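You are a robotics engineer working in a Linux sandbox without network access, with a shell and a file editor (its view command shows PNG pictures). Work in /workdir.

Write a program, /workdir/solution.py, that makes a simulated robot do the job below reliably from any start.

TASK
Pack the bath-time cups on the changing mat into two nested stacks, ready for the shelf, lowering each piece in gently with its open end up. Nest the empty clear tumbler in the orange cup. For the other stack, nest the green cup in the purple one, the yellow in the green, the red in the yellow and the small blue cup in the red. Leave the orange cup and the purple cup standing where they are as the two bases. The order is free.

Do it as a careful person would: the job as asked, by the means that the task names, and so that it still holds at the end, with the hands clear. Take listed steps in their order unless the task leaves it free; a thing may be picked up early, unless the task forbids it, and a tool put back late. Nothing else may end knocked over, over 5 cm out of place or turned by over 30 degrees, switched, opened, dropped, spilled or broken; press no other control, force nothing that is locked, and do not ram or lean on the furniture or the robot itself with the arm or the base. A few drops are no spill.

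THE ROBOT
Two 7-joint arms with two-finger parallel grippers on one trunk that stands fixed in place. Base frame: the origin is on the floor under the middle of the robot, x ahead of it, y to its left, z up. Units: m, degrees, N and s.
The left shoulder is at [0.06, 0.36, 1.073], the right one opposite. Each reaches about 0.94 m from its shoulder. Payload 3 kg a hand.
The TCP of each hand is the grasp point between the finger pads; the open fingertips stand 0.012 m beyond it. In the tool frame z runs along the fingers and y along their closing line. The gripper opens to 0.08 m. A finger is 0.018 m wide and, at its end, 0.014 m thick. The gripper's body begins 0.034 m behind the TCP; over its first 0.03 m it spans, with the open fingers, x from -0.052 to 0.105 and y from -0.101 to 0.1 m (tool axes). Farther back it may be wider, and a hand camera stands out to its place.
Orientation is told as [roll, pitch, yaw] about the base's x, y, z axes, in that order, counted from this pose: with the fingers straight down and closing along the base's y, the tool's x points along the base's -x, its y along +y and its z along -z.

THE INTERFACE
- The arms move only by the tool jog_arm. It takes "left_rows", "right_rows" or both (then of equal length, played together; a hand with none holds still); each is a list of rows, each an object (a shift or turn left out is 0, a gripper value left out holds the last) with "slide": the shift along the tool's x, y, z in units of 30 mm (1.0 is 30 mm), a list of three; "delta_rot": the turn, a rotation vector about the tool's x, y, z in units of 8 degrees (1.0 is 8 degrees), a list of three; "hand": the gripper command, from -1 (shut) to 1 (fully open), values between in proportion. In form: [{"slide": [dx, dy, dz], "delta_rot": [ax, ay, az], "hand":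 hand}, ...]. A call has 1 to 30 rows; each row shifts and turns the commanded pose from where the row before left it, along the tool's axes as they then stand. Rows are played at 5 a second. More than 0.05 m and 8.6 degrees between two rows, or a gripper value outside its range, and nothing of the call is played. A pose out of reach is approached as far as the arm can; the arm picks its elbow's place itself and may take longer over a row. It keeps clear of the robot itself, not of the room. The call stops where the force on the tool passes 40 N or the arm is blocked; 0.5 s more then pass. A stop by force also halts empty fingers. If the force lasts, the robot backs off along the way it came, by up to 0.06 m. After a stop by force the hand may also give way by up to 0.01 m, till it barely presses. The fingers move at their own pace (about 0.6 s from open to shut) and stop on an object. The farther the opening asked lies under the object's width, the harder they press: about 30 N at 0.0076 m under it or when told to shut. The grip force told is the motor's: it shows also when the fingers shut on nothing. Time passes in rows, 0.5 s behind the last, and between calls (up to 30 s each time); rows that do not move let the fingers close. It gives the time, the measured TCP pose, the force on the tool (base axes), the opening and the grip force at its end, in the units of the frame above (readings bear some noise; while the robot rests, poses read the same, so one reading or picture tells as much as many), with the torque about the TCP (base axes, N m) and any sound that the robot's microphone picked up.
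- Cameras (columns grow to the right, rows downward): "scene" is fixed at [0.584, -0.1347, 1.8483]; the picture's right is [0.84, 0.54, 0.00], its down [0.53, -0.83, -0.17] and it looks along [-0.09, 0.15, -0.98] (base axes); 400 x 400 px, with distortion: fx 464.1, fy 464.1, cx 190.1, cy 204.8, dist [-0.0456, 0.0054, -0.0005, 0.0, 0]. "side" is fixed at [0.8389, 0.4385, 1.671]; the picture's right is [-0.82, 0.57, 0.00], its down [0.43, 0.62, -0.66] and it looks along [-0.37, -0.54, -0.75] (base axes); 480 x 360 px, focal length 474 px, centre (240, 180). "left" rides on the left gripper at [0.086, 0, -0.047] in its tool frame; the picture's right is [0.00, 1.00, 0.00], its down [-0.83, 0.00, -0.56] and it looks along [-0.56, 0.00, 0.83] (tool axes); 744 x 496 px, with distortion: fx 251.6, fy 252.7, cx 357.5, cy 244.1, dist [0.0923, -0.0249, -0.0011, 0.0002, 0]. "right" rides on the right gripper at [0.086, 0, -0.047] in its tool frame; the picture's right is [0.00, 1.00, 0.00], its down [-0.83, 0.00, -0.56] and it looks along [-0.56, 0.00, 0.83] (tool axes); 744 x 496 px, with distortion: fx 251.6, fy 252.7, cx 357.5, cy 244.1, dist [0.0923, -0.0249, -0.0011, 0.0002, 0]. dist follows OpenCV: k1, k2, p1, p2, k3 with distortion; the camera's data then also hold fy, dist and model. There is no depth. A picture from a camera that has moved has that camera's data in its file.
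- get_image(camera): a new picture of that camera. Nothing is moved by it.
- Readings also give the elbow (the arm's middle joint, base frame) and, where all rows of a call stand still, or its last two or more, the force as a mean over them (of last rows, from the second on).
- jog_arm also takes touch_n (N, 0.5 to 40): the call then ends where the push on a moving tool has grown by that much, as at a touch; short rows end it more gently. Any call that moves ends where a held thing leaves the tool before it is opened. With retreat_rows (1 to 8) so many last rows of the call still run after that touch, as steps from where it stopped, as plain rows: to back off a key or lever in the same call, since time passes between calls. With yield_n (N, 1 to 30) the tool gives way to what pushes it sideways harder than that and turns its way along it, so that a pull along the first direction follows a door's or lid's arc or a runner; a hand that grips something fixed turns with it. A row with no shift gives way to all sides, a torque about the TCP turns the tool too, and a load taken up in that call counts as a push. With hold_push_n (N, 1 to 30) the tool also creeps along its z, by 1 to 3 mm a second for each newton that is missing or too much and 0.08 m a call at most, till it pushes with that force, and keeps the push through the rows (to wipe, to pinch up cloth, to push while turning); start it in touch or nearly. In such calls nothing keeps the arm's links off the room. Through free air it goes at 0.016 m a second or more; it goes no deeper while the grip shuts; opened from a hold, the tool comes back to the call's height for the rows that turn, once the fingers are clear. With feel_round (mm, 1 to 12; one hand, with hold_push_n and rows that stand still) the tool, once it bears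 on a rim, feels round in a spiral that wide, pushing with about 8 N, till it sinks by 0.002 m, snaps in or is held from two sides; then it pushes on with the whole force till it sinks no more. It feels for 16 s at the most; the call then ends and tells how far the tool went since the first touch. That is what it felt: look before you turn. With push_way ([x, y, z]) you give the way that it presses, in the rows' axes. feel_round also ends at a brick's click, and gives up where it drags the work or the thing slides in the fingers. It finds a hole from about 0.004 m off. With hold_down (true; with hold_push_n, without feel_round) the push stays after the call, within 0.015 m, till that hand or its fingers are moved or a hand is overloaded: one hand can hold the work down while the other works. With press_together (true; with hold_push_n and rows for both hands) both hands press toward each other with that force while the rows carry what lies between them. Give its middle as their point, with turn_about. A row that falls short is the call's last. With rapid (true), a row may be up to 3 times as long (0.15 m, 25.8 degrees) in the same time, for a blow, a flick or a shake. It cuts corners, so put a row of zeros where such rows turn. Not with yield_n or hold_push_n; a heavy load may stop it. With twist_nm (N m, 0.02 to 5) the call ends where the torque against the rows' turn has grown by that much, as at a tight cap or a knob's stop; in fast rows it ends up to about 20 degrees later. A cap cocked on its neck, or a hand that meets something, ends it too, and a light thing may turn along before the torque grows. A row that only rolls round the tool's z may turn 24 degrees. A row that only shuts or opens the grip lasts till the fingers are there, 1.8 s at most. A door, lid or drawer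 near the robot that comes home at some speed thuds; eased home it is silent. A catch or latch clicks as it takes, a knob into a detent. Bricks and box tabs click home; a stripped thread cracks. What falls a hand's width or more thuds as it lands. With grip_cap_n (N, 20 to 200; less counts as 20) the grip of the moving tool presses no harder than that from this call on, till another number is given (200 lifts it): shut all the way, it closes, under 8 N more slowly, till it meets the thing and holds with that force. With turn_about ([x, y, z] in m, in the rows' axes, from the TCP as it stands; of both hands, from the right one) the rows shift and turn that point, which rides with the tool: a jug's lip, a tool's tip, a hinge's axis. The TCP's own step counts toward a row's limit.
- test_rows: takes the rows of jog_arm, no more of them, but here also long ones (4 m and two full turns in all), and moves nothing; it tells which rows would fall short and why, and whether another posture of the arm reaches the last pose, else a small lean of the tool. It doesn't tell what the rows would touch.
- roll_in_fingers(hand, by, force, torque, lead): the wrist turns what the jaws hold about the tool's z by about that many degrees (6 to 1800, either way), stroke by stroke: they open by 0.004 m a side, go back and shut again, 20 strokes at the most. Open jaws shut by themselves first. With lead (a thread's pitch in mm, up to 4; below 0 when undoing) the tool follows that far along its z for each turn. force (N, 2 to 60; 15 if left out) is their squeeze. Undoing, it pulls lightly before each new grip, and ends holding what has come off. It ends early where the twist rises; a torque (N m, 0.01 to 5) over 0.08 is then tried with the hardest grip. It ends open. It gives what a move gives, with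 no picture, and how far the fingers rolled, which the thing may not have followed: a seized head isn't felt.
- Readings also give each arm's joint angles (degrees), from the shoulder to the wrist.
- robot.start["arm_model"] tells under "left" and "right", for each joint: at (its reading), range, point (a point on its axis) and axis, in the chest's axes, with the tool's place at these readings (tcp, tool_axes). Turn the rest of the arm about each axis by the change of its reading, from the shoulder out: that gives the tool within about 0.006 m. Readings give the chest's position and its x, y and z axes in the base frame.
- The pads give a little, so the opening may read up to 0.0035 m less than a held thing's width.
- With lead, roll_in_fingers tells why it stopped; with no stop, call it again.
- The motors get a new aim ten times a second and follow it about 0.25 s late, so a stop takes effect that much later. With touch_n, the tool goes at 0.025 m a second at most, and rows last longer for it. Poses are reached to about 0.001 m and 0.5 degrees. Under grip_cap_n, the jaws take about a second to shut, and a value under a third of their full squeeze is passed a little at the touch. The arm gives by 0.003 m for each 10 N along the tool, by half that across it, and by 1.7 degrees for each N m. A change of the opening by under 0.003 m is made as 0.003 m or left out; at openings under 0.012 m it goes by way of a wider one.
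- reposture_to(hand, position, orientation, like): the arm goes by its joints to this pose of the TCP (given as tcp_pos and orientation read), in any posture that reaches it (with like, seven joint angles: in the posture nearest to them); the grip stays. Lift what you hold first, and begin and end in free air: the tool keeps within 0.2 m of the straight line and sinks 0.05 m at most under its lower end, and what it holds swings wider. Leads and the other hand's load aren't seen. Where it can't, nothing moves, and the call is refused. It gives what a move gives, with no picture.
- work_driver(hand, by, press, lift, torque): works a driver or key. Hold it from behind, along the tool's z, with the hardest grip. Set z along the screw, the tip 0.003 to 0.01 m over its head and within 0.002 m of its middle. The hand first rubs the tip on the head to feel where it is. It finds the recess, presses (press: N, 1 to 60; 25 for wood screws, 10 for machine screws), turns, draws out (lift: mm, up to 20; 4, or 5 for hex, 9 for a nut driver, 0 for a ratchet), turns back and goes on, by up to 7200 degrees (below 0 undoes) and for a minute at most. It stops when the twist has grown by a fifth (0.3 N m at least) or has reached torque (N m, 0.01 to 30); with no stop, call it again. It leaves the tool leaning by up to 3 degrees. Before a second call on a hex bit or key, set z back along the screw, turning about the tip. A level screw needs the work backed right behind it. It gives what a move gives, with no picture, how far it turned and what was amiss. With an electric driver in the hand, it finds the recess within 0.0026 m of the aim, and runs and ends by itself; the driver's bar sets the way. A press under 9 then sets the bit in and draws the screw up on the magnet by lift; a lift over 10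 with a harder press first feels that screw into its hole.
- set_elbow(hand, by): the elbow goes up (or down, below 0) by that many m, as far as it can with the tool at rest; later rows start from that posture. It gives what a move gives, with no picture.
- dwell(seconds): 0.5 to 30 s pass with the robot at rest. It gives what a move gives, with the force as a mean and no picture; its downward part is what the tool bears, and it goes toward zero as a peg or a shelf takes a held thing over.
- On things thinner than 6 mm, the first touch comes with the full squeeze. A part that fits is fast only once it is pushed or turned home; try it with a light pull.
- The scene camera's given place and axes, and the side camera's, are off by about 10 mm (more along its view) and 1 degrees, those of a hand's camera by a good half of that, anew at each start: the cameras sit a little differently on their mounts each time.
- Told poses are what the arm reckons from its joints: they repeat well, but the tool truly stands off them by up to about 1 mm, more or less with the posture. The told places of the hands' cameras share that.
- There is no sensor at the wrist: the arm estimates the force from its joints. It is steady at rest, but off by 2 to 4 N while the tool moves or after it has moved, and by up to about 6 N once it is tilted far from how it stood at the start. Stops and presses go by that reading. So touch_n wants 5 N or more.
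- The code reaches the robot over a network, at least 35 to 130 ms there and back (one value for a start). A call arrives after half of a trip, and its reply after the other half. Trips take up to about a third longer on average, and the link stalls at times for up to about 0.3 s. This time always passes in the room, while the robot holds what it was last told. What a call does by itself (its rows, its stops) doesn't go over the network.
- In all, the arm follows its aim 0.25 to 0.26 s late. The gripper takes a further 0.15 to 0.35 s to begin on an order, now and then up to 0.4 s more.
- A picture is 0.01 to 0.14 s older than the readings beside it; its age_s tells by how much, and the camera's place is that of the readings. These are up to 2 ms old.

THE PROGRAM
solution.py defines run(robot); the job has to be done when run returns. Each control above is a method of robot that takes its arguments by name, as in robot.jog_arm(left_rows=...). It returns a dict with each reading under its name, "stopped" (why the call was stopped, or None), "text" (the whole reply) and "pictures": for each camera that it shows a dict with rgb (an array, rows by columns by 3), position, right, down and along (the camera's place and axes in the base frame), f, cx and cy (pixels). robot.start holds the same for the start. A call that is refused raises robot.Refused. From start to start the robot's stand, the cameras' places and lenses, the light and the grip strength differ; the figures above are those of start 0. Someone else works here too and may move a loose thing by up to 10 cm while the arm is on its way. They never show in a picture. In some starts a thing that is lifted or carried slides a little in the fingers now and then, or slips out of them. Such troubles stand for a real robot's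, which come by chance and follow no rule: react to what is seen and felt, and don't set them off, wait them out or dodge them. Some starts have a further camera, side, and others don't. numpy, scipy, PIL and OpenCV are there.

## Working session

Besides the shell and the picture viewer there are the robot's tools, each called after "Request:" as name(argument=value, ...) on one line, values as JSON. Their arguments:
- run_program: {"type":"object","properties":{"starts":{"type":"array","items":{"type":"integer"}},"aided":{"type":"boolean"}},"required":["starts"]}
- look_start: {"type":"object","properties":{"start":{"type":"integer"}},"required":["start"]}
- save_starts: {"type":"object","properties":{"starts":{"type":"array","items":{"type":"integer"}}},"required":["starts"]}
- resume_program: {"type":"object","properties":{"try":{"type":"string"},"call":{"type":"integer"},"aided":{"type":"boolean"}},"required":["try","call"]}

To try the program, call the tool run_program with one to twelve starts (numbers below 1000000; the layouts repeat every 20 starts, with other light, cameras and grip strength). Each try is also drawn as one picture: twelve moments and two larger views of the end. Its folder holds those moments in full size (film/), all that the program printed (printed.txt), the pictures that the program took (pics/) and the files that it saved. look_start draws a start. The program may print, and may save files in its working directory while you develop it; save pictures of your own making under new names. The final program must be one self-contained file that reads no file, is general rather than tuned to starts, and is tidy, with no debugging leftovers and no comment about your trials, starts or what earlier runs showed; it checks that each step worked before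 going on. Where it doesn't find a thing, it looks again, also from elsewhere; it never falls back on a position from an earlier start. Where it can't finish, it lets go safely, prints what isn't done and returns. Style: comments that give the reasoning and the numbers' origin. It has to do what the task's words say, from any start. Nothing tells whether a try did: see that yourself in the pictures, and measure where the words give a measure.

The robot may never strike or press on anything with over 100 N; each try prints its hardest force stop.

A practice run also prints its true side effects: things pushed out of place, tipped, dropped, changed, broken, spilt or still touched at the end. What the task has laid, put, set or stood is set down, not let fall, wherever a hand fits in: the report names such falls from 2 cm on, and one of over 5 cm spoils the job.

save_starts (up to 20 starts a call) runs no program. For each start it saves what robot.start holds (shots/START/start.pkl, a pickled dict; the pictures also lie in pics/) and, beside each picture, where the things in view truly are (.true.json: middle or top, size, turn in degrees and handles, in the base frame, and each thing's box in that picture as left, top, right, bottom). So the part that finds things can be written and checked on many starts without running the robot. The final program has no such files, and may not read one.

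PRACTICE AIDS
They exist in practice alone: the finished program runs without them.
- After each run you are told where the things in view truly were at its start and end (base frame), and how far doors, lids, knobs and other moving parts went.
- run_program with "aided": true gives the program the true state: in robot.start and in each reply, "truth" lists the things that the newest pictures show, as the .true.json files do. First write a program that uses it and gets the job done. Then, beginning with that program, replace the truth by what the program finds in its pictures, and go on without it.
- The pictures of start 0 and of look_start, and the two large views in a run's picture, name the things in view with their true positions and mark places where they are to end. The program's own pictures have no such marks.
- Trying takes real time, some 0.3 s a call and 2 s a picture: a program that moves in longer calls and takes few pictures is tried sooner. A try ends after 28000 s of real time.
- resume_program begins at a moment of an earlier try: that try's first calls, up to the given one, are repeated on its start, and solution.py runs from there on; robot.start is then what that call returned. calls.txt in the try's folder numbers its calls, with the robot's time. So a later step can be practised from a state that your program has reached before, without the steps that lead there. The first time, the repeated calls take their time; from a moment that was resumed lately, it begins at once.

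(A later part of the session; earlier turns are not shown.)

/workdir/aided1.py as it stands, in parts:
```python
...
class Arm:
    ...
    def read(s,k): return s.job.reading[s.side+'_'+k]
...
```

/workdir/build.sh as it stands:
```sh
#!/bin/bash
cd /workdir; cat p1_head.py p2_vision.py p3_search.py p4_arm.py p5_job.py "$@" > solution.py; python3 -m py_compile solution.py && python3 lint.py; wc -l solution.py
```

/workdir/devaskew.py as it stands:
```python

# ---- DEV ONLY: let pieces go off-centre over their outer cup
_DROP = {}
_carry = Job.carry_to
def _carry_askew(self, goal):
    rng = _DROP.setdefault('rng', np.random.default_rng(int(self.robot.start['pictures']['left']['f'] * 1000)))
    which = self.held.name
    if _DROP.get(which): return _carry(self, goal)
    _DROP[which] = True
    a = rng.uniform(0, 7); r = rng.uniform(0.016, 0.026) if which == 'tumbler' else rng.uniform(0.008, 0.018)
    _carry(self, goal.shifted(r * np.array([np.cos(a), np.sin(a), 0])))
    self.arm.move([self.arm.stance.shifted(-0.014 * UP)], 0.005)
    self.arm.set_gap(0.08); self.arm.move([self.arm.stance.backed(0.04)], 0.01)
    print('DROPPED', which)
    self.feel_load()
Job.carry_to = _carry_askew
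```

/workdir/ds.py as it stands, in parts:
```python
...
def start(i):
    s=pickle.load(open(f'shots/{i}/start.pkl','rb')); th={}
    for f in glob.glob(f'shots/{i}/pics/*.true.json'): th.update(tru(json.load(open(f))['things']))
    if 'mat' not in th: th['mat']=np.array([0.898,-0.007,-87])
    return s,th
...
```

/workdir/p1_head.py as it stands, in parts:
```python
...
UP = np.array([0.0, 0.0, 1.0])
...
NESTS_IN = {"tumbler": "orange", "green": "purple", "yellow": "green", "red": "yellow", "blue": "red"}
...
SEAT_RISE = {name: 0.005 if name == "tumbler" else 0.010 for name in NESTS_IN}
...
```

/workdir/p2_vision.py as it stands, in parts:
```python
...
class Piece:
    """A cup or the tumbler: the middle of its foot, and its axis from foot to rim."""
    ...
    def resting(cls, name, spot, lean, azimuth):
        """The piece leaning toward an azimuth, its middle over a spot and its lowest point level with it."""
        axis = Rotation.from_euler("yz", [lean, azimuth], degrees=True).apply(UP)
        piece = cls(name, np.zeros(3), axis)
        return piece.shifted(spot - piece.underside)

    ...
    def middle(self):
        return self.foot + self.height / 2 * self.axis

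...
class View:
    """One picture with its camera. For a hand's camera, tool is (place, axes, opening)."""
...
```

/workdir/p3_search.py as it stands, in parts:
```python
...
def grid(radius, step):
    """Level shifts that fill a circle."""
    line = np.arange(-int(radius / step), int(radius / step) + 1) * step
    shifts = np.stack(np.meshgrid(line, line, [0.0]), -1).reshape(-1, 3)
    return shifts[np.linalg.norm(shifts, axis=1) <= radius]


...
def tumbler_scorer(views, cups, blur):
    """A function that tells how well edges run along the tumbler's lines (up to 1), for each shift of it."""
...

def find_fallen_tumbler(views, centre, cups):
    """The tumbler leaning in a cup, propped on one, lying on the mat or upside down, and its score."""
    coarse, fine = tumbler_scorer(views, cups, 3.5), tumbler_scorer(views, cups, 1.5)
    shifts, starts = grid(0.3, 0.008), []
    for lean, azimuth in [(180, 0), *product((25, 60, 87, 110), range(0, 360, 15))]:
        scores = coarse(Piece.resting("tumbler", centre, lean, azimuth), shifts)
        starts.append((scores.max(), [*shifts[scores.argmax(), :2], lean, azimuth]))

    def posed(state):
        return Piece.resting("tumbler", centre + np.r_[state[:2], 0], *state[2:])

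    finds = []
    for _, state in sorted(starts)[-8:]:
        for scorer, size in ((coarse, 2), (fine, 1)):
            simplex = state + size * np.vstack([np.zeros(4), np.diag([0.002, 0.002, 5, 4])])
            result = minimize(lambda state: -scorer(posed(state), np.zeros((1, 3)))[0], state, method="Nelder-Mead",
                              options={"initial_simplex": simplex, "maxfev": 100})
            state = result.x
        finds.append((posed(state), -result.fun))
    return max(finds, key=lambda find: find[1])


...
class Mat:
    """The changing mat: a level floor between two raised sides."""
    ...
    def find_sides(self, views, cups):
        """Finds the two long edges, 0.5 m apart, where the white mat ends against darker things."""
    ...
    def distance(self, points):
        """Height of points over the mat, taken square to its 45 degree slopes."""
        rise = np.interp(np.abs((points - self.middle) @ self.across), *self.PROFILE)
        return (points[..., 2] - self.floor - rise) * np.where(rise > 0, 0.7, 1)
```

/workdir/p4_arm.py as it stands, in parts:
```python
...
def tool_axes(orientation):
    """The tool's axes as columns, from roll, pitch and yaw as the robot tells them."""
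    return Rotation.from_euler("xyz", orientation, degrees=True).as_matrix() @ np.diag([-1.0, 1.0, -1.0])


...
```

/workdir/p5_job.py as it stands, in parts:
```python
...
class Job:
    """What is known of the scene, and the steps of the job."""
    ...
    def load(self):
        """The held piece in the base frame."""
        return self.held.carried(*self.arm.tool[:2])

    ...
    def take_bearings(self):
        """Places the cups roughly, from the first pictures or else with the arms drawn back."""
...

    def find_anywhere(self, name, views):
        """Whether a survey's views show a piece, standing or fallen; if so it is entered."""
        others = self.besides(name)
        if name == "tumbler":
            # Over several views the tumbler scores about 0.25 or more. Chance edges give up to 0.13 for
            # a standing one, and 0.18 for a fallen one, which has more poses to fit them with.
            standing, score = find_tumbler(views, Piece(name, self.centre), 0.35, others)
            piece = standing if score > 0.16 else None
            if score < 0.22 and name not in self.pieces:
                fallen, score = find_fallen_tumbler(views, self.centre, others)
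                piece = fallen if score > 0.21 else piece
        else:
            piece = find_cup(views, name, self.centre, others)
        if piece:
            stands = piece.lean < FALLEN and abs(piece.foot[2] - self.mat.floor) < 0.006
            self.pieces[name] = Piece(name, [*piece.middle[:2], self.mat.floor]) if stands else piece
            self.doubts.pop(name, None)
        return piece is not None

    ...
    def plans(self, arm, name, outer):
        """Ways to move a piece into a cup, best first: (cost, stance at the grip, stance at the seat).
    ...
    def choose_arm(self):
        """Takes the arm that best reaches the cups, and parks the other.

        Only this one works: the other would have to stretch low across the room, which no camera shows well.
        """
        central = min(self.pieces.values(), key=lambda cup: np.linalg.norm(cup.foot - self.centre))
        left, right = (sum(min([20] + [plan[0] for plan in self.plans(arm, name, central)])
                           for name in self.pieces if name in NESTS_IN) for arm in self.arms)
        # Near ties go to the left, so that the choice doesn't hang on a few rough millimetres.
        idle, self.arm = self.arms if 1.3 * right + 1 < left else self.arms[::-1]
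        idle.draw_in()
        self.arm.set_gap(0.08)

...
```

```bash
cd /workdir && cat > t_handy.py <<'EOF'
import pickle, sys, time, glob
src = ''.join(open(f).read() for f in 'p1_head.py p2_vision.py p3_search.py p4_arm.py p5_job.py'.split())
exec(src)
class R:
    pass
for s in map(int, sys.argv[1:]):
    r = R(); r.start = pickle.load(open(f'shots/{s}/start.pkl','rb'))
    job = Job(r); job.take_bearings()
    central = min(job.pieces.values(), key=lambda cup: np.linalg.norm(cup.foot - job.centre))
    l, rr = (sum(min([20]+[p[0] for p in job.plans(arm,n,central)]) for n in job.pieces if n in NESTS_IN) for arm in job.arms)
    print(s, s%20, len(job.pieces), central.name, round(l,2), round(rr,2), 'RIGHT' if 1.3*rr+1<l else 'left', job.centre.round(3))
EOF
python3 t_handy.py $(seq 0 19)
```

```text
0 0 6 purple 0.28 0.56 left [0.63  0.003 0.926]
1 1 6 purple 24.24 3.3 RIGHT [ 0.384 -0.392  0.931]
2 2 6 purple 0.07 0.68 left [0.59  0.033 0.931]
3 3 6 purple 0.28 0.44 left [ 0.625 -0.005  0.929]
4 4 6 purple 25.78 2.54 RIGHT [ 0.397 -0.402  0.927]
5 5 6 purple 0.07 0.7 left [0.588 0.034 0.934]
6 6 6 purple 0.27 0.56 left [ 0.627 -0.002  0.932]
7 7 6 purple 25.14 2.95 RIGHT [ 0.391 -0.399  0.929]
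8 8 6 purple 0.07 0.43 left [0.593 0.036 0.931]
9 9 6 purple 0.34 0.46 left [ 0.63  -0.007  0.938]
10 10 6 purple 25.41 2.64 RIGHT [ 0.401 -0.395  0.925]
11 11 6 purple 2.37 2.19 left [0.74  0.003 0.927]
12 12 6 purple 0.35 0.46 left [ 0.628 -0.008  0.932]
13 13 6 purple 25.88 2.85 RIGHT [ 0.392 -0.401  0.932]
14 14 6 purple 3.05 2.31 left [0.741 0.005 0.935]
15 15 6 purple 0.32 0.5 left [ 0.626 -0.007  0.926]
16 16 6 purple 26.05 2.85 RIGHT [ 0.394 -0.398  0.936]
17 17 6 purple 2.4 3.33 left [0.745 0.009 0.929]
18 18 6 purple 0.07 0.68 left [0.592 0.033 0.945]
19 19 6 purple 0.07 0.65 left [0.59  0.034 0.939]
```

```bash
cd /workdir && python3 - <<'EOF'
s = open('p5_job.py').read()
old = '''        # Near ties go to the left, so that the choice doesn't hang on a few rough millimetres.
        idle, self.arm = self.arms if 1.3 * right + 1 < left else self.arms[::-1]
'''
new = '''        # Near ties go to the left, so that the choice doesn't hang on the cups' rough places.
        idle, self.arm = self.arms if 2 * right + 3 < left else self.arms[::-1]
'''
assert old in s
open('p5_job.py', 'w').write(s.replace(old, new))
EOF
./build.sh && ./build.sh devaskew.py devlog.py
```

```text
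1353 solution.py
1437 solution.py
```

Request:
run_program(starts=[140,141], aided=true)

```text
start 140: the program ran to its end; ended at 709 s after 379 calls; force stops 0; side effects: tooth glass tipped; stacking cup was pushed out of place; picture: runs/024_start140/film.png
truly, at the start (base frame, m): toothbrush glass middle [0.615, -0.148, 0.982], turned -45.0 degrees; stacking cup middle [0.742, 0.092, 0.949], turned -45.0 degrees; stacking cup middle [0.573, 0.064, 0.949], turned -45.0 degrees; stacking cup middle [0.658, 0.007, 0.949], turned -45.0 degrees; stacking cup middle [0.714, -0.078, 0.949], turned -45.0 degrees; stacking cup middle [0.509, -0.028, 0.949], turned -45.0 degrees; stacking cup middle [0.573, -0.078, 0.949], turned -45.0 degrees; wash corner light switch middle [0.664, -0.613, 1.12], turned to 7.0 degrees (shut -7.0, open 7.0); changing mat middle [0.746, 0.1, 0.949], turned -42.0 degrees
truly, at the end (base frame, m): toothbrush glass middle [0.876, 0.04, 0.958], turned 143.0 degrees; stacking cup middle [0.742, 0.146, 0.949], turned -34.0 degrees; stacking cup middle [0.658, 0.006, 0.959], turned -45.0 degrees; stacking cup middle [0.658, 0.006, 0.949], turned -45.0 degrees; stacking cup middle [0.658, 0.007, 0.968], turned -46.0 degrees; stacking cup middle [0.658, 0.007, 0.978], turned -68.0 degrees; stacking cup middle [0.658, 0.008, 0.988], turned -44.0 degrees; changing mat middle [0.746, 0.1, 0.949], turned -42.0 degrees
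truly, parts that move: wash corner light switch turns from -7 (shut) to 7 (open) degrees: 7 at the start, 7 to 7 on the way, 7 at the end; baby powder flip cap turns from 0 (shut) to 150 (open) degrees: -0 at the start, -0 to -0 on the way, -0 at the end; cold water stop valve handle turns from 0 (shut) to 90 (open) degrees: 90 at the start, 90 to 90 on the way, 90 at the end; baby lotion flip cap turns from 0 (shut) to 150 (open) degrees: -0 at the start, -0 to -0 on the way, -0 at the end
DROPPED tumbler
the tumbler piece is not in the fingers
the tumbler piece is not to be found on the mat
DROPPED green
the green piece is not in the fingers
DROPPED yellow
the yellow piece is not in the fingers
DROPPED red
the red piece is not in the fingers
DROPPED blue
the blue piece is not in the fingers
the hand finds no way to grip the tumbler piece
Not done: tumbler in orange.

start 141: the program ran to its end; ended at 456 s after 376 calls; force stops 0; side effects: none; picture: runs/024_start141/film.png
truly, at the start (base frame, m): toothbrush glass middle [0.28, -0.49, 0.982], turned -90.0 degrees; stacking cup middle [0.54, -0.41, 0.949], turned -90.0 degrees; stacking cup middle [0.4, -0.31, 0.949], turned -90.0 degrees; stacking cup middle [0.42, -0.41, 0.949], turned -90.0 degrees; stacking cup middle [0.4, -0.51, 0.949], turned -90.0 degrees; stacking cup middle [0.29, -0.33, 0.949], turned -90.0 degrees; stacking cup middle [0.3, -0.41, 0.949], turned -90.0 degrees; lid middle [0.54, -0.782, 0.983], turned -90.0 degrees; baby powder flip cap middle [0.669, -0.7, 1.014], turned to -0.0 degrees (shut 0.0, open 150.0); changing mat middle [0.548, -0.407, 0.949], turned -87.0 degrees; cold water stop valve handle middle [0.651, -0.776, 1.023], turned to 90.0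 degrees (shut 0.0, open 90.0); barrier cream tub middle [0.54, -0.782, 0.94], turned -90.0 degrees
truly, at the end (base frame, m): toothbrush glass middle [0.54, -0.419, 0.986], turned -91.0 degrees; stacking cup middle [0.54, -0.419, 0.949], turned -89.0 degrees; stacking cup middle [0.422, -0.409, 0.959], turned -101.0 degrees; stacking cup middle [0.422, -0.409, 0.949], turned -90.0 degrees; stacking cup middle [0.423, -0.409, 0.968], turned -94.0 degrees; stacking cup middle [0.423, -0.409, 0.978], turned -94.0 degrees; stacking cup middle [0.424, -0.409, 0.988], turned -91.0 degrees; changing mat middle [0.548, -0.407, 0.949], turned -87.0 degrees; baby powder flip cap middle [0.669, -0.7, 1.014], turned to -0.0 degrees (shut 0.0, open 150.0); patterned hand towel middle [0.53, 0.649, 1.201], its own corners [[0.404, 0.651, 1.012], [0.661, 0.637, 1.016], [0.656, 0.644, 1.045], [0.405, 0.656, 1.049]], 5% lying open; lid middle [0.54, -0.782, 0.983], turned -90.0 degrees
truly, parts that move: baby powder flip cap turns from 0 (shut) to 150 (open) degrees: -0 at the start, -0 to -0 on the way, -0 at the end; cold water stop valve handle turns from 0 (shut) to 90 (open) degrees: 90 at the start, 90 to 90 on the way, 90 at the end; basin tap lever turns from 0 (shut) to 22 (open) degrees: -0 at the start, -0 to -0 on the way, -0 at the end; baby lotion flip cap turns from 0 (shut) to 150 (open) degrees: -0 at the start, -0 to -0 on the way, -0 at the end
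DROPPED tumbler
the tumbler piece is not in the fingers
DROPPED green
the green piece is not in the fingers
DROPPED yellow
the yellow piece is not in the fingers
DROPPED red
the red piece is not in the fingers
DROPPED blue
the blue piece is not in the fingers
Both stacks are nested.
```

```bash
cd /workdir && tail -5 solution.py | cut -c1-100; grep -n "TRUE tumbler\|TRUE orange\|find_fallen\|-> \[<tumbler\|see_to\|!!" runs/024_start140/log.txt | cut -c1-170 | head -70
```

```text
Arm.look = _look
_run = run
def run(robot):
    try: _run(robot)
    finally: pickle.dump(_DATA, open('data.pkl', 'wb'))
11:      TRUE tumbler foot [0.615, -0.148, 0.9295] tilt 0
12:      TRUE orange foot [0.742, 0.092, 0.929] tilt 0
30:     -> [<tumbler [0.7422, 0.0907, 0.9337] lean 0> 0.0719] (0.3s)
34:     -> [<tumbler [0.6162, -0.1494, 0.9287] lean 0> 0.3298] (1.6s)
36: see_to [ tumbler]
44:       -> [<tumbler [0.6162, -0.1479, 0.9287] lean 0> 0.3059] (0.1s)
46:       -> [<tumbler [0.6162, -0.1479, 0.9287] lean 0> 0.3059] (0.1s)
54:       -> [<tumbler [0.6167, -0.1479, 0.9287] lean 0> 0.3022] (0.1s)
56:       -> [<tumbler [0.6167, -0.1479, 0.9287] lean 0> 0.3022] (0.1s)
64:       -> [<tumbler [0.6157, -0.1474, 0.9287] lean 0> 0.2884] (0.1s)
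66:       -> [<tumbler [0.6157, -0.1474, 0.9287] lean 0> 0.2884] (0.1s)
73:          TRUE tumbler foot [0.616, -0.147, 0.9545] tilt 0
86:     !! Trouble('the tumbler piece is not in the fingers')
93:          TRUE tumbler MIDDLE [0.742, 0.064, 0.991] tilt 39
94:          TRUE orange foot [0.743, 0.083, 0.929] tilt 0
105:         -> [<tumbler [0.7438, 0.1015, 0.9337] lean 0> 0.0671] (0.3s)
109:         -> [<tumbler [0.5702, 0.0586, 0.9287] lean 0> 0.1040] (1.6s)
110:       find_fallen_tumbler 
111:         -> [<tumbler [0.7445, 0.097, 0.9392] lean 25 az -102 mid [0.74, 0.076, 0.987]> 0.1357] (27.1s)
125:         -> [<tumbler [0.7378, 0.077, 0.9337] lean 0> 0.0255] (0.3s)
129:         -> [<tumbler [0.6427, -0.2714, 0.9287] lean 0> 0.1086] (1.6s)
130:       find_fallen_tumbler 
131:         -> [<tumbler [0.5635, -0.2026, 0.9999] lean 114 az -40 mid [0.6, -0.233, 0.979]> 0.1668] (26.5s)
145:         -> [<tumbler [0.7501, 0.0855, 0.9337] lean 0> 0.0411] (0.3s)
149:         -> [<tumbler [0.5712, 0.0606, 0.9287] lean 0> 0.1013] (1.6s)
150:       find_fallen_tumbler 
151:         -> [<tumbler [0.5783, 0.0641, 0.9426] lean 33 az -160 mid [0.552, 0.055, 0.987]> 0.1478] (27.9s)
153:     !! DeadEnd('the tumbler piece is not to be found on the mat')
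157: see_to [ green]
207:     !! Trouble('the green piece is not in the fingers')
214:          TRUE tumbler MIDDLE [0.744, 0.065, 0.991] tilt 40
237:         -> [<tumbler [0.7484, 0.0882, 0.9337] lean 0> 0.0411] (0.4s)
241:         -> [<tumbler [0.5712, -0.2764, 0.9287] lean 0> 0.0865] (1.9s)
242:       find_fallen_tumbler 
243:         -> [<tumbler [0.631, -0.239, 0.9538] lean 79 az -56 mid [0.66, -0.282, 0.964]> 0.2094] (28.7s)
312:         -> [<tumbler [0.755, 0.0894, 0.9337] lean 0> 0.0301] (0.3s)
316:         -> [<tumbler [0.6512, -0.2674, 0.9287] lean 0> 0.0865] (1.5s)
317:       find_fallen_tumbler 
318:         -> [<tumbler [0.6026, -0.1654, 0.9957] lean 111 az -65 mid [0.623, -0.21, 0.977]> 0.1577] (25.9s)
372: see_to [ yellow]
390:        TRUE tumbler MIDDLE [0.747, 0.071, 0.99] tilt 41
391:        TRUE orange foot [0.746, 0.089, 0.929] tilt 0
410:     !! Trouble('the yellow piece is not in the fingers')
440:         -> [<tumbler [0.7612, 0.0994, 0.9337] lean 0> 0.0618] (0.3s)
444:         -> [<tumbler [0.6457, -0.2744, 0.9287] lean 0> 0.0885] (1.8s)
445:       find_fallen_tumbler 
446:         -> [<tumbler [0.6855, -0.3313, 0.9766] lean 99 az 116 mid [0.663, -0.285, 0.968]> 0.1802] (27.9s)
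448: see_to [ red]
484:     !! Trouble('the red piece is not in the fingers')
523:         -> [<tumbler [0.7418, 0.087, 0.9337] lean 0> 0.0279] (0.4s)
527:         -> [<tumbler [0.6507, -0.2624, 0.9287] lean 0> 0.0776] (1.7s)
528:       find_fallen_tumbler 
529:         -> [<tumbler [0.6378, -0.2611, 0.939] lean 24 az 65 mid [0.647, -0.242, 0.987]> 0.1828] (28.0s)
549:          TRUE tumbler MIDDLE [0.75, 0.073, 0.99] tilt 41
550:          TRUE orange foot [0.749, 0.091, 0.929] tilt 0
565:            TRUE tumbler MIDDLE [0.751, 0.088, 0.995] tilt 80
566:            TRUE orange foot [0.754, 0.105, 0.929] tilt 0
585:          TRUE tumbler MIDDLE [0.757, 0.094, 0.997] tilt 85
586:          TRUE orange foot [0.756, 0.109, 0.929] tilt 0
609:         -> [<tumbler [0.7438, 0.0995, 0.9337] lean 0> 0.0313] (0.4s)
613:         -> [<tumbler [0.8187, -0.0029, 0.9287] lean 0> 0.1148] (1.9s)
614:       find_fallen_tumbler 
615:         -> [<tumbler [0.6367, -0.2649, 1.0351] lean 177 az 4 mid [0.639, -0.265, 0.983]> 0.1451] (29.5s)
622:        TRUE tumbler MIDDLE [0.773, 0.093, 1.002] tilt 103
623:        TRUE orange foot [0.757, 0.118, 0.929] tilt 0
630:        TRUE tumbler MIDDLE [0.876, 0.04, 0.958] tilt 88
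631:        TRUE orange foot [0.742, 0.146, 0.929] tilt 0
673: see_to [ blue]
709:     !! Trouble('the blue piece is not in the fingers')
733:         -> [<tumbler [0.7442, 0.1491, 0.9337] lean 0> 0.0665] (0.3s)
```

View /workdir/runs/024_start140/film.png

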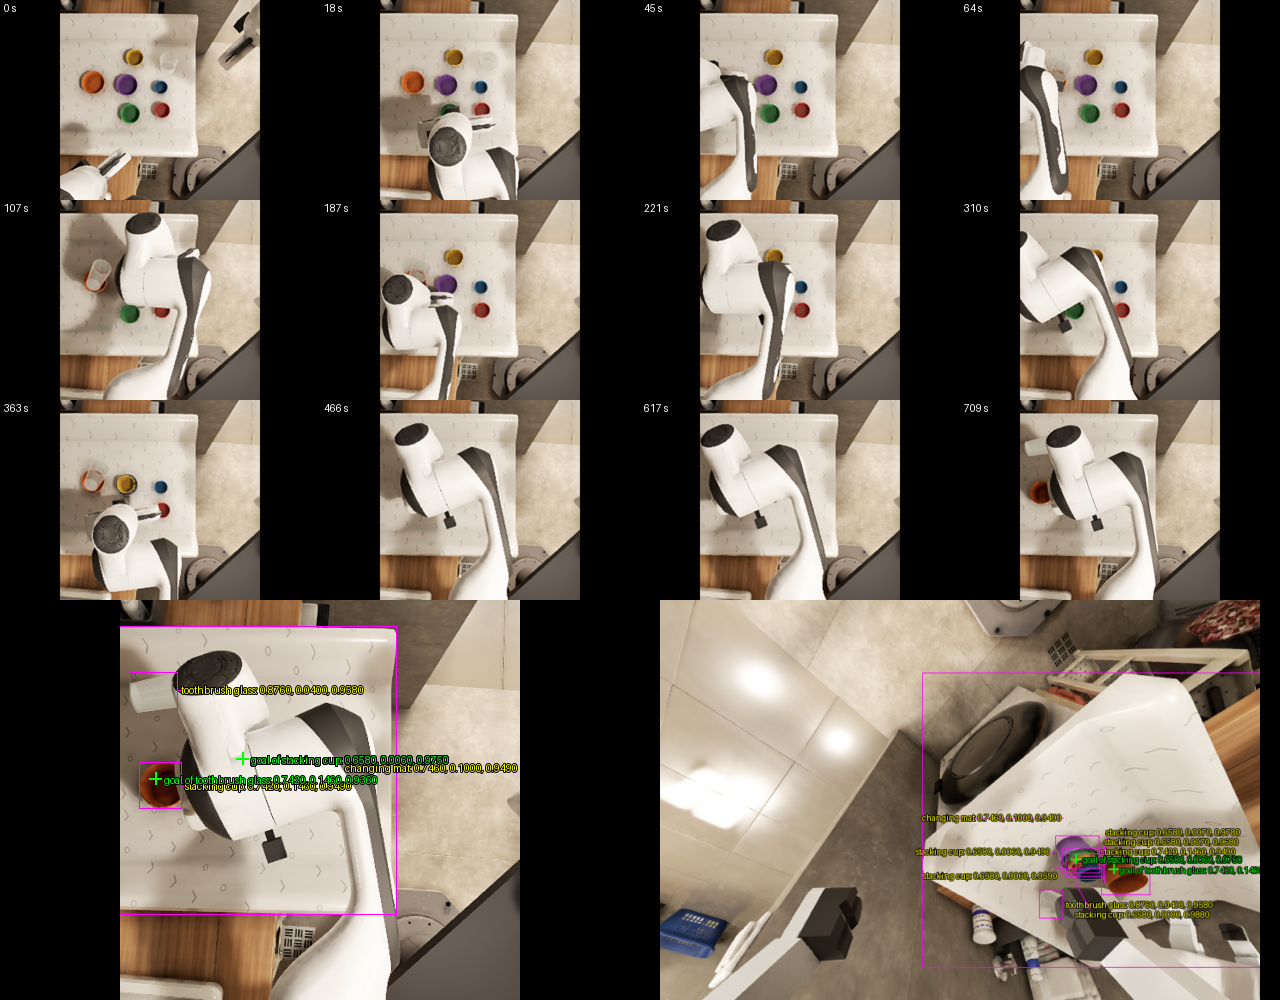

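```bash
cd /workdir && python3 - <<'EOF'
def edit(path, pairs):
    s = open(path).read()
    for old, new in pairs:
        assert s.count(old) == 1, (s.count(old), old)
        s = s.replace(old, new)
    open(path, 'w').write(s)

edit('p3_search.py', [
('''def find_fallen_tumbler(views, centre, cups):
    """The tumbler leaning in a cup, propped on one, lying on the mat or upside down, and its score."""
    coarse, fine = tumbler_scorer(views, cups, 3.5), tumbler_scorer(views, cups, 1.5)
    shifts, starts = grid(0.3, 0.008), []
    for lean, azimuth in [(180, 0), *product((25, 60, 87, 110), range(0, 360, 15))]:
        scores = coarse(Piece.resting("tumbler", centre, lean, azimuth), shifts)
        starts.append((scores.max(), [*shifts[scores.argmax(), :2], lean, azimuth]))

    def posed(state):
        return Piece.resting("tumbler", centre + np.r_[state[:2], 0], *state[2:])
''', '''def find_fallen_tumbler(views, spots, leans, cups):
    """The tumbler resting near one of some level spots at about one of some leans, and its score."""
    coarse, fine = tumbler_scorer(views, cups, 3.5), tumbler_scorer(views, cups, 1.5)
    starts = []
    for lean in leans:
        for azimuth in range(0, 360, 15) if lean < 180 else [0]:
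            scores = coarse(Piece.resting("tumbler", np.zeros(3), lean, azimuth), spots)
            starts.append((scores.max(), [*spots[scores.argmax(), :2], lean, azimuth]))

    def posed(state):
        return Piece.resting("tumbler", np.r_[state[:2], spots[0, 2]], *state[2:])
''')])

edit('p5_job.py', [
('''            if score < 0.22 and name not in self.pieces:
                fallen, score = find_fallen_tumbler(views, self.centre, others)
                piece = fallen if score > 0.21 else piece
''', '''            if score < 0.22 and name not in self.pieces:
                fallen, score = max((find_fallen_tumbler(views, spots, leans, others)
                                     for spots, leans in self.tumbler_falls()), key=lambda find: find[1])
                piece = fallen if score > 0.21 else piece
'''),
('''    def find_anywhere(self, name, views):
''', '''    def tumbler_falls(self):
        """The spots and leans at which the tumbler can come to rest after a slip."""
        # On the mat's level part it is propped on a cup by either end, lies or stands upside down.
        spots = self.centre + grid(0.3, 0.008)
        yield spots[self.mat.distance(spots) > -0.01], (60, 87, 110, 180)
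        # With its foot in its outer cup it leans on the rim, by up to about 40 degrees.
        outer = self.pieces.get(NESTS_IN["tumbler"])
        if outer:
            yield outer.foot + SEAT_RISE["tumbler"] * UP + grid(0.032, 0.004), (18, 29, 40)

    def find_anywhere(self, name, views):
''')])
EOF
./build.sh
cat > t_lean.py <<'EOF'
import pickle, sys, time, re
src = ''.join(open(f).read() for f in 'p1_head.py p2_vision.py p3_search.py p4_arm.py p5_job.py'.split())
exec(src)
W = {'orange': .083, 'purple': .076, 'green': .069, 'yellow': .062, 'red': .055, 'blue': .048}
for run in sys.argv[1:]:
    D = pickle.load(open(f'runs/{run}/data.pkl','rb'))
    mounts = {d['side']: d['mount'] for d in D if d['mount'] is not None}
    def view(d):
        s = d['side']; r = d['reading']
        return View(d['pic'], mounts[s], (np.array(r[s+'_tcp_pos']), tool_axes(r[s+'_orientation']), r[s+'_finger_gap']))
    lines = open(f'runs/{run}/log.txt').read().split('\n')
    groups = []
    for i, l in enumerate(lines):
        if l.strip().startswith('find_fallen_tumbler'):
            last = [int(x.split()[1]) for x in lines[:i] if x.strip().startswith('look ')][-1]
            groups.append(last)
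    job = Job.__new__(Job)
    for last in groups[:4]:
        cups = {}; true = None
        for d in D[:last+1]:
            for t in d['truth']:
                if t['name']=='stacking cup':
                    n = min(W, key=lambda n: abs(W[n]-max(t['size']))); cups[n] = Piece(n, np.array(t['centre'])-0.02*UP)
                if t['name']=='toothbrush glass': true = t
            if d is D[3]: first = dict(cups)
        job.pieces = cups; job.centre = np.mean([c.foot for c in first.values()],axis=0); job.mat = Mat(job.centre[2])
        job.mat.find_sides([view(d) for d in D[:4]], list(first.values()))
        vs=[view(d) for d in D[last-3:last+1]]
        out = []
        for spots, leans in job.tumbler_falls():
            t=time.time(); p,s = find_fallen_tumbler(vs, spots, leans, list(cups.values()))
            out.append(f'{p.middle.round(3)} lean {p.lean:.0f} score {s:.3f} ({time.time()-t:.0f}s)')
        print(run, last, 'true', true['centre'], true['tilt'], '|', ' | '.join(out), flush=True)
EOF
(python3 t_lean.py 024_start140 023_start151 > /tmp/a.txt 2>&1 &) ; python3 t_lean.py 023_start140 022_start34 022_start124 022_start131; sleep 20; cat /tmp/a.txt
```

```text
1365 solution.py
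023_start140 11 true [0.749, 0.066, 0.991] 40 | [0.752 0.063 0.986] lean 39 score 0.264 (15s) | [0.75  0.064 0.991] lean 40 score 0.336 (4s)
023_start140 15 true [0.749, 0.066, 0.991] 40 | [ 0.601 -0.233  0.981] lean 118 score 0.169 (16s) | [0.75  0.065 0.991] lean 40 score 0.118 (4s)
023_start140 19 true [0.749, 0.066, 0.991] 40 | [0.595 0.075 0.983] lean 177 score 0.145 (15s) | [0.75  0.065 0.991] lean 40 score 0.346 (3s)
023_start140 27 true [0.749, 0.066, 0.991] 40 | [ 0.629 -0.209  0.98 ] lean 117 score 0.155 (15s) | [0.75  0.066 0.991] lean 40 score 0.340 (3s)
022_start34 11 true [0.526, -0.058, 0.957] 88 | [ 0.526 -0.058  0.958] lean 87 score 0.345 (15s) | [ 0.863 -0.023  0.989] lean 45 score 0.070 (4s)
022_start34 20 true [0.558, -0.068, 0.957] 88 | [ 0.557 -0.069  0.958] lean 87 score 0.381 (15s) | [0.884 0.003 0.99 ] lean 44 score 0.073 (4s)
022_start34 36 true [0.615, -0.126, 0.958] 88 | [ 0.615 -0.127  0.958] lean 87 score 0.334 (15s) | [ 0.861 -0.001  0.992] lean 33 score 0.079 (4s)
022_start34 45 true [0.561, -0.067, 0.958] 88 | [ 0.561 -0.068  0.958] lean 87 score 0.346 (15s) | [ 0.874 -0.009  0.99 ] lean 9 score 0.075 (4s)
024_start140 11 true [0.742, 0.064, 0.991] 39 | [0.745 0.062 0.986] lean 39 score 0.273 (15s) | [0.742 0.063 0.991] lean 39 score 0.338 (4s)
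024_start140 15 true [0.742, 0.064, 0.991] 39 | [ 0.601 -0.234  0.981] lean 118 score 0.158 (16s) | [0.743 0.064 0.991] lean 40 score 0.167 (4s)
024_start140 19 true [0.742, 0.064, 0.991] 39 | [0.594 0.073 0.982] lean 179 score 0.146 (15s) | [0.743 0.064 0.991] lean 39 score 0.365 (4s)
024_start140 29 true [0.744, 0.065, 0.991] 40 | [ 0.66  -0.282  0.964] lean 79 score 0.210 (14s) | [0.745 0.065 0.991] lean 40 score 0.354 (3s)
023_start151 10 true [0.892, -0.038, 0.991] 36 | [0.865 0.1   0.973] lean 67 score 0.133 (15s) | [ 0.893 -0.04   0.992] lean 35 score 0.212 (3s)
023_start151 14 true [0.892, -0.038, 0.991] 36 | [ 0.952 -0.057  0.985] lean 125 score 0.135 (15s) | [ 0.893 -0.039  0.992] lean 36 score 0.175 (4s)
023_start151 17 true [0.892, -0.038, 0.991] 36 | [ 0.904 -0.052  0.98 ] lean 55 score 0.142 (15s) | [ 0.893 -0.041  0.992] lean 36 score 0.214 (4s)
```

```bash
cd /workdir && mkdir -p bak4 && cp p?_*.py bak4/ && ./build.sh && cp solution.py final_candidate.py && ./build.sh devaskew.py devlog.py
```

```text
1365 solution.py
1449 solution.py
```

Request:
run_program(starts=[140,143], aided=true)

```text
start 140: the program ran to its end; ended at 616 s after 494 calls; force stops 0; side effects: none; picture: runs/025_start140/film.png
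truly, at the start (base frame, m): toothbrush glass middle [0.615, -0.148, 0.982], turned -45.0 degrees; stacking cup middle [0.742, 0.092, 0.949], turned -45.0 degrees; stacking cup middle [0.573, 0.064, 0.949], turned -45.0 degrees; stacking cup middle [0.658, 0.007, 0.949], turned -45.0 degrees; stacking cup middle [0.714, -0.078, 0.949], turned -45.0 degrees; stacking cup middle [0.509, -0.028, 0.949], turned -45.0 degrees; stacking cup middle [0.573, -0.078, 0.949], turned -45.0 degrees; wash corner light switch middle [0.664, -0.613, 1.12], turned to 7.0 degrees (shut -7.0, open 7.0); changing mat middle [0.746, 0.1, 0.949], turned -42.0 degrees
truly, at the end (base frame, m): toothbrush glass middle [0.747, 0.081, 0.986], turned -41.0 degrees; stacking cup middle [0.745, 0.082, 0.949], turned -44.0 degrees; stacking cup middle [0.659, 0.009, 0.958], turned -47.0 degrees; stacking cup middle [0.658, 0.008, 0.949], turned -45.0 degrees; stacking cup middle [0.659, 0.009, 0.967], turned -55.0 degrees; stacking cup middle [0.659, 0.01, 0.976], turned -155.0 degrees; stacking cup middle [0.66, 0.011, 0.986], turned -150.0 degrees; changing mat middle [0.746, 0.1, 0.949], turned -42.0 degrees
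truly, parts that move: wash corner light switch turns from -7 (shut) to 7 (open) degrees: 7 at the start, 7 to 7 on the way, 7 at the end; baby powder flip cap turns from 0 (shut) to 150 (open) degrees: -0 at the start, -0 to -0 on the way, -0 at the end; cold water stop valve handle turns from 0 (shut) to 90 (open) degrees: 90 at the start, 90 to 90 on the way, 90 at the end; baby lotion flip cap turns from 0 (shut) to 150 (open) degrees: -0 at the start, -0 to -0 on the way, -0 at the end
DROPPED tumbler
the tumbler piece is not in the fingers
DROPPED green
the green piece is not in the fingers
DROPPED yellow
the yellow piece is not in the fingers
DROPPED red
the red piece is not in the fingers
DROPPED blue
the blue piece is not in the fingers
the blue piece has caught on the red cup's rim
the blue piece is not where it was
the blue piece doesn't sit in the red cup
Both stacks are nested.

start 143: the program ran to its end; ended at 520 s after 397 calls; force stops 0; side effects: none; picture: runs/025_start143/film.png
truly, at the start (base frame, m): toothbrush glass middle [0.615, -0.148, 0.982], turned -45.0 degrees; stacking cup middle [0.742, 0.092, 0.949], turned -45.0 degrees; stacking cup middle [0.573, 0.064, 0.949], turned -45.0 degrees; stacking cup middle [0.658, 0.007, 0.949], turned -45.0 degrees; stacking cup middle [0.714, -0.078, 0.949], turned -45.0 degrees; stacking cup middle [0.509, -0.028, 0.949], turned -45.0 degrees; stacking cup middle [0.573, -0.078, 0.949], turned -45.0 degrees; changing mat middle [0.746, 0.1, 0.949], turned -42.0 degrees
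truly, at the end (base frame, m): toothbrush glass middle [0.742, 0.086, 0.986], turned -39.0 degrees; stacking cup middle [0.743, 0.084, 0.949], turned -41.0 degrees; stacking cup middle [0.662, 0.008, 0.959], turned -46.0 degrees; stacking cup middle [0.662, 0.008, 0.949], turned -45.0 degrees; stacking cup middle [0.663, 0.008, 0.969], turned 9.0 degrees; stacking cup middle [0.663, 0.007, 0.978], turned -6.0 degrees; stacking cup middle [0.664, 0.007, 0.988], turned -45.0 degrees; changing mat middle [0.746, 0.1, 0.949], turned -42.0 degrees
truly, parts that move: baby powder flip cap turns from 0 (shut) to 150 (open) degrees: -0 at the start, -0 to -0 on the way, -0 at the end; cold water stop valve handle turns from 0 (shut) to 90 (open) degrees: 90 at the start, 90 to 90 on the way, 90 at the end; baby lotion flip cap turns from 0 (shut) to 150 (open) degrees: -0 at the start, -0 to -0 on the way, -0 at the end; water heater stop valve handle turns from 0 (shut) to 90 (open) degrees: 90 at the start, 90 to 90 on the way, 90 at the end
DROPPED tumbler
the tumbler piece is not in the fingers
the tumbler piece is not where it was
DROPPED green
the green piece is not in the fingers
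DROPPED yellow
the yellow piece is not in the fingers
DROPPED red
the red piece is not in the fingers
DROPPED blue
the blue piece is not in the fingers
Both stacks are nested.
```

```bash
cd /workdir && ./build.sh && cmp solution.py final_candidate.py && grep -n -i "DEV\b\|truth\|pickle\|open(\|trial\|earlier run\|start [0-9]" solution.py; md5sum solution.py; tail -12 solution.py
```

```text
1365 solution.py
a02e6268b5210451a7c9ccee14b21f61  solution.py
                return


def run(robot):
    job = Job(robot)
    for step in (job.run, job.clear_hand):
        try:
            step()
        except Trouble as trouble:
            print(trouble)
    undone = ", ".join(f"{name} in {NESTS_IN[name]}" for name in job.undone())
    print(f"Not done: {undone}." if undone else "Both stacks are nested.")
```

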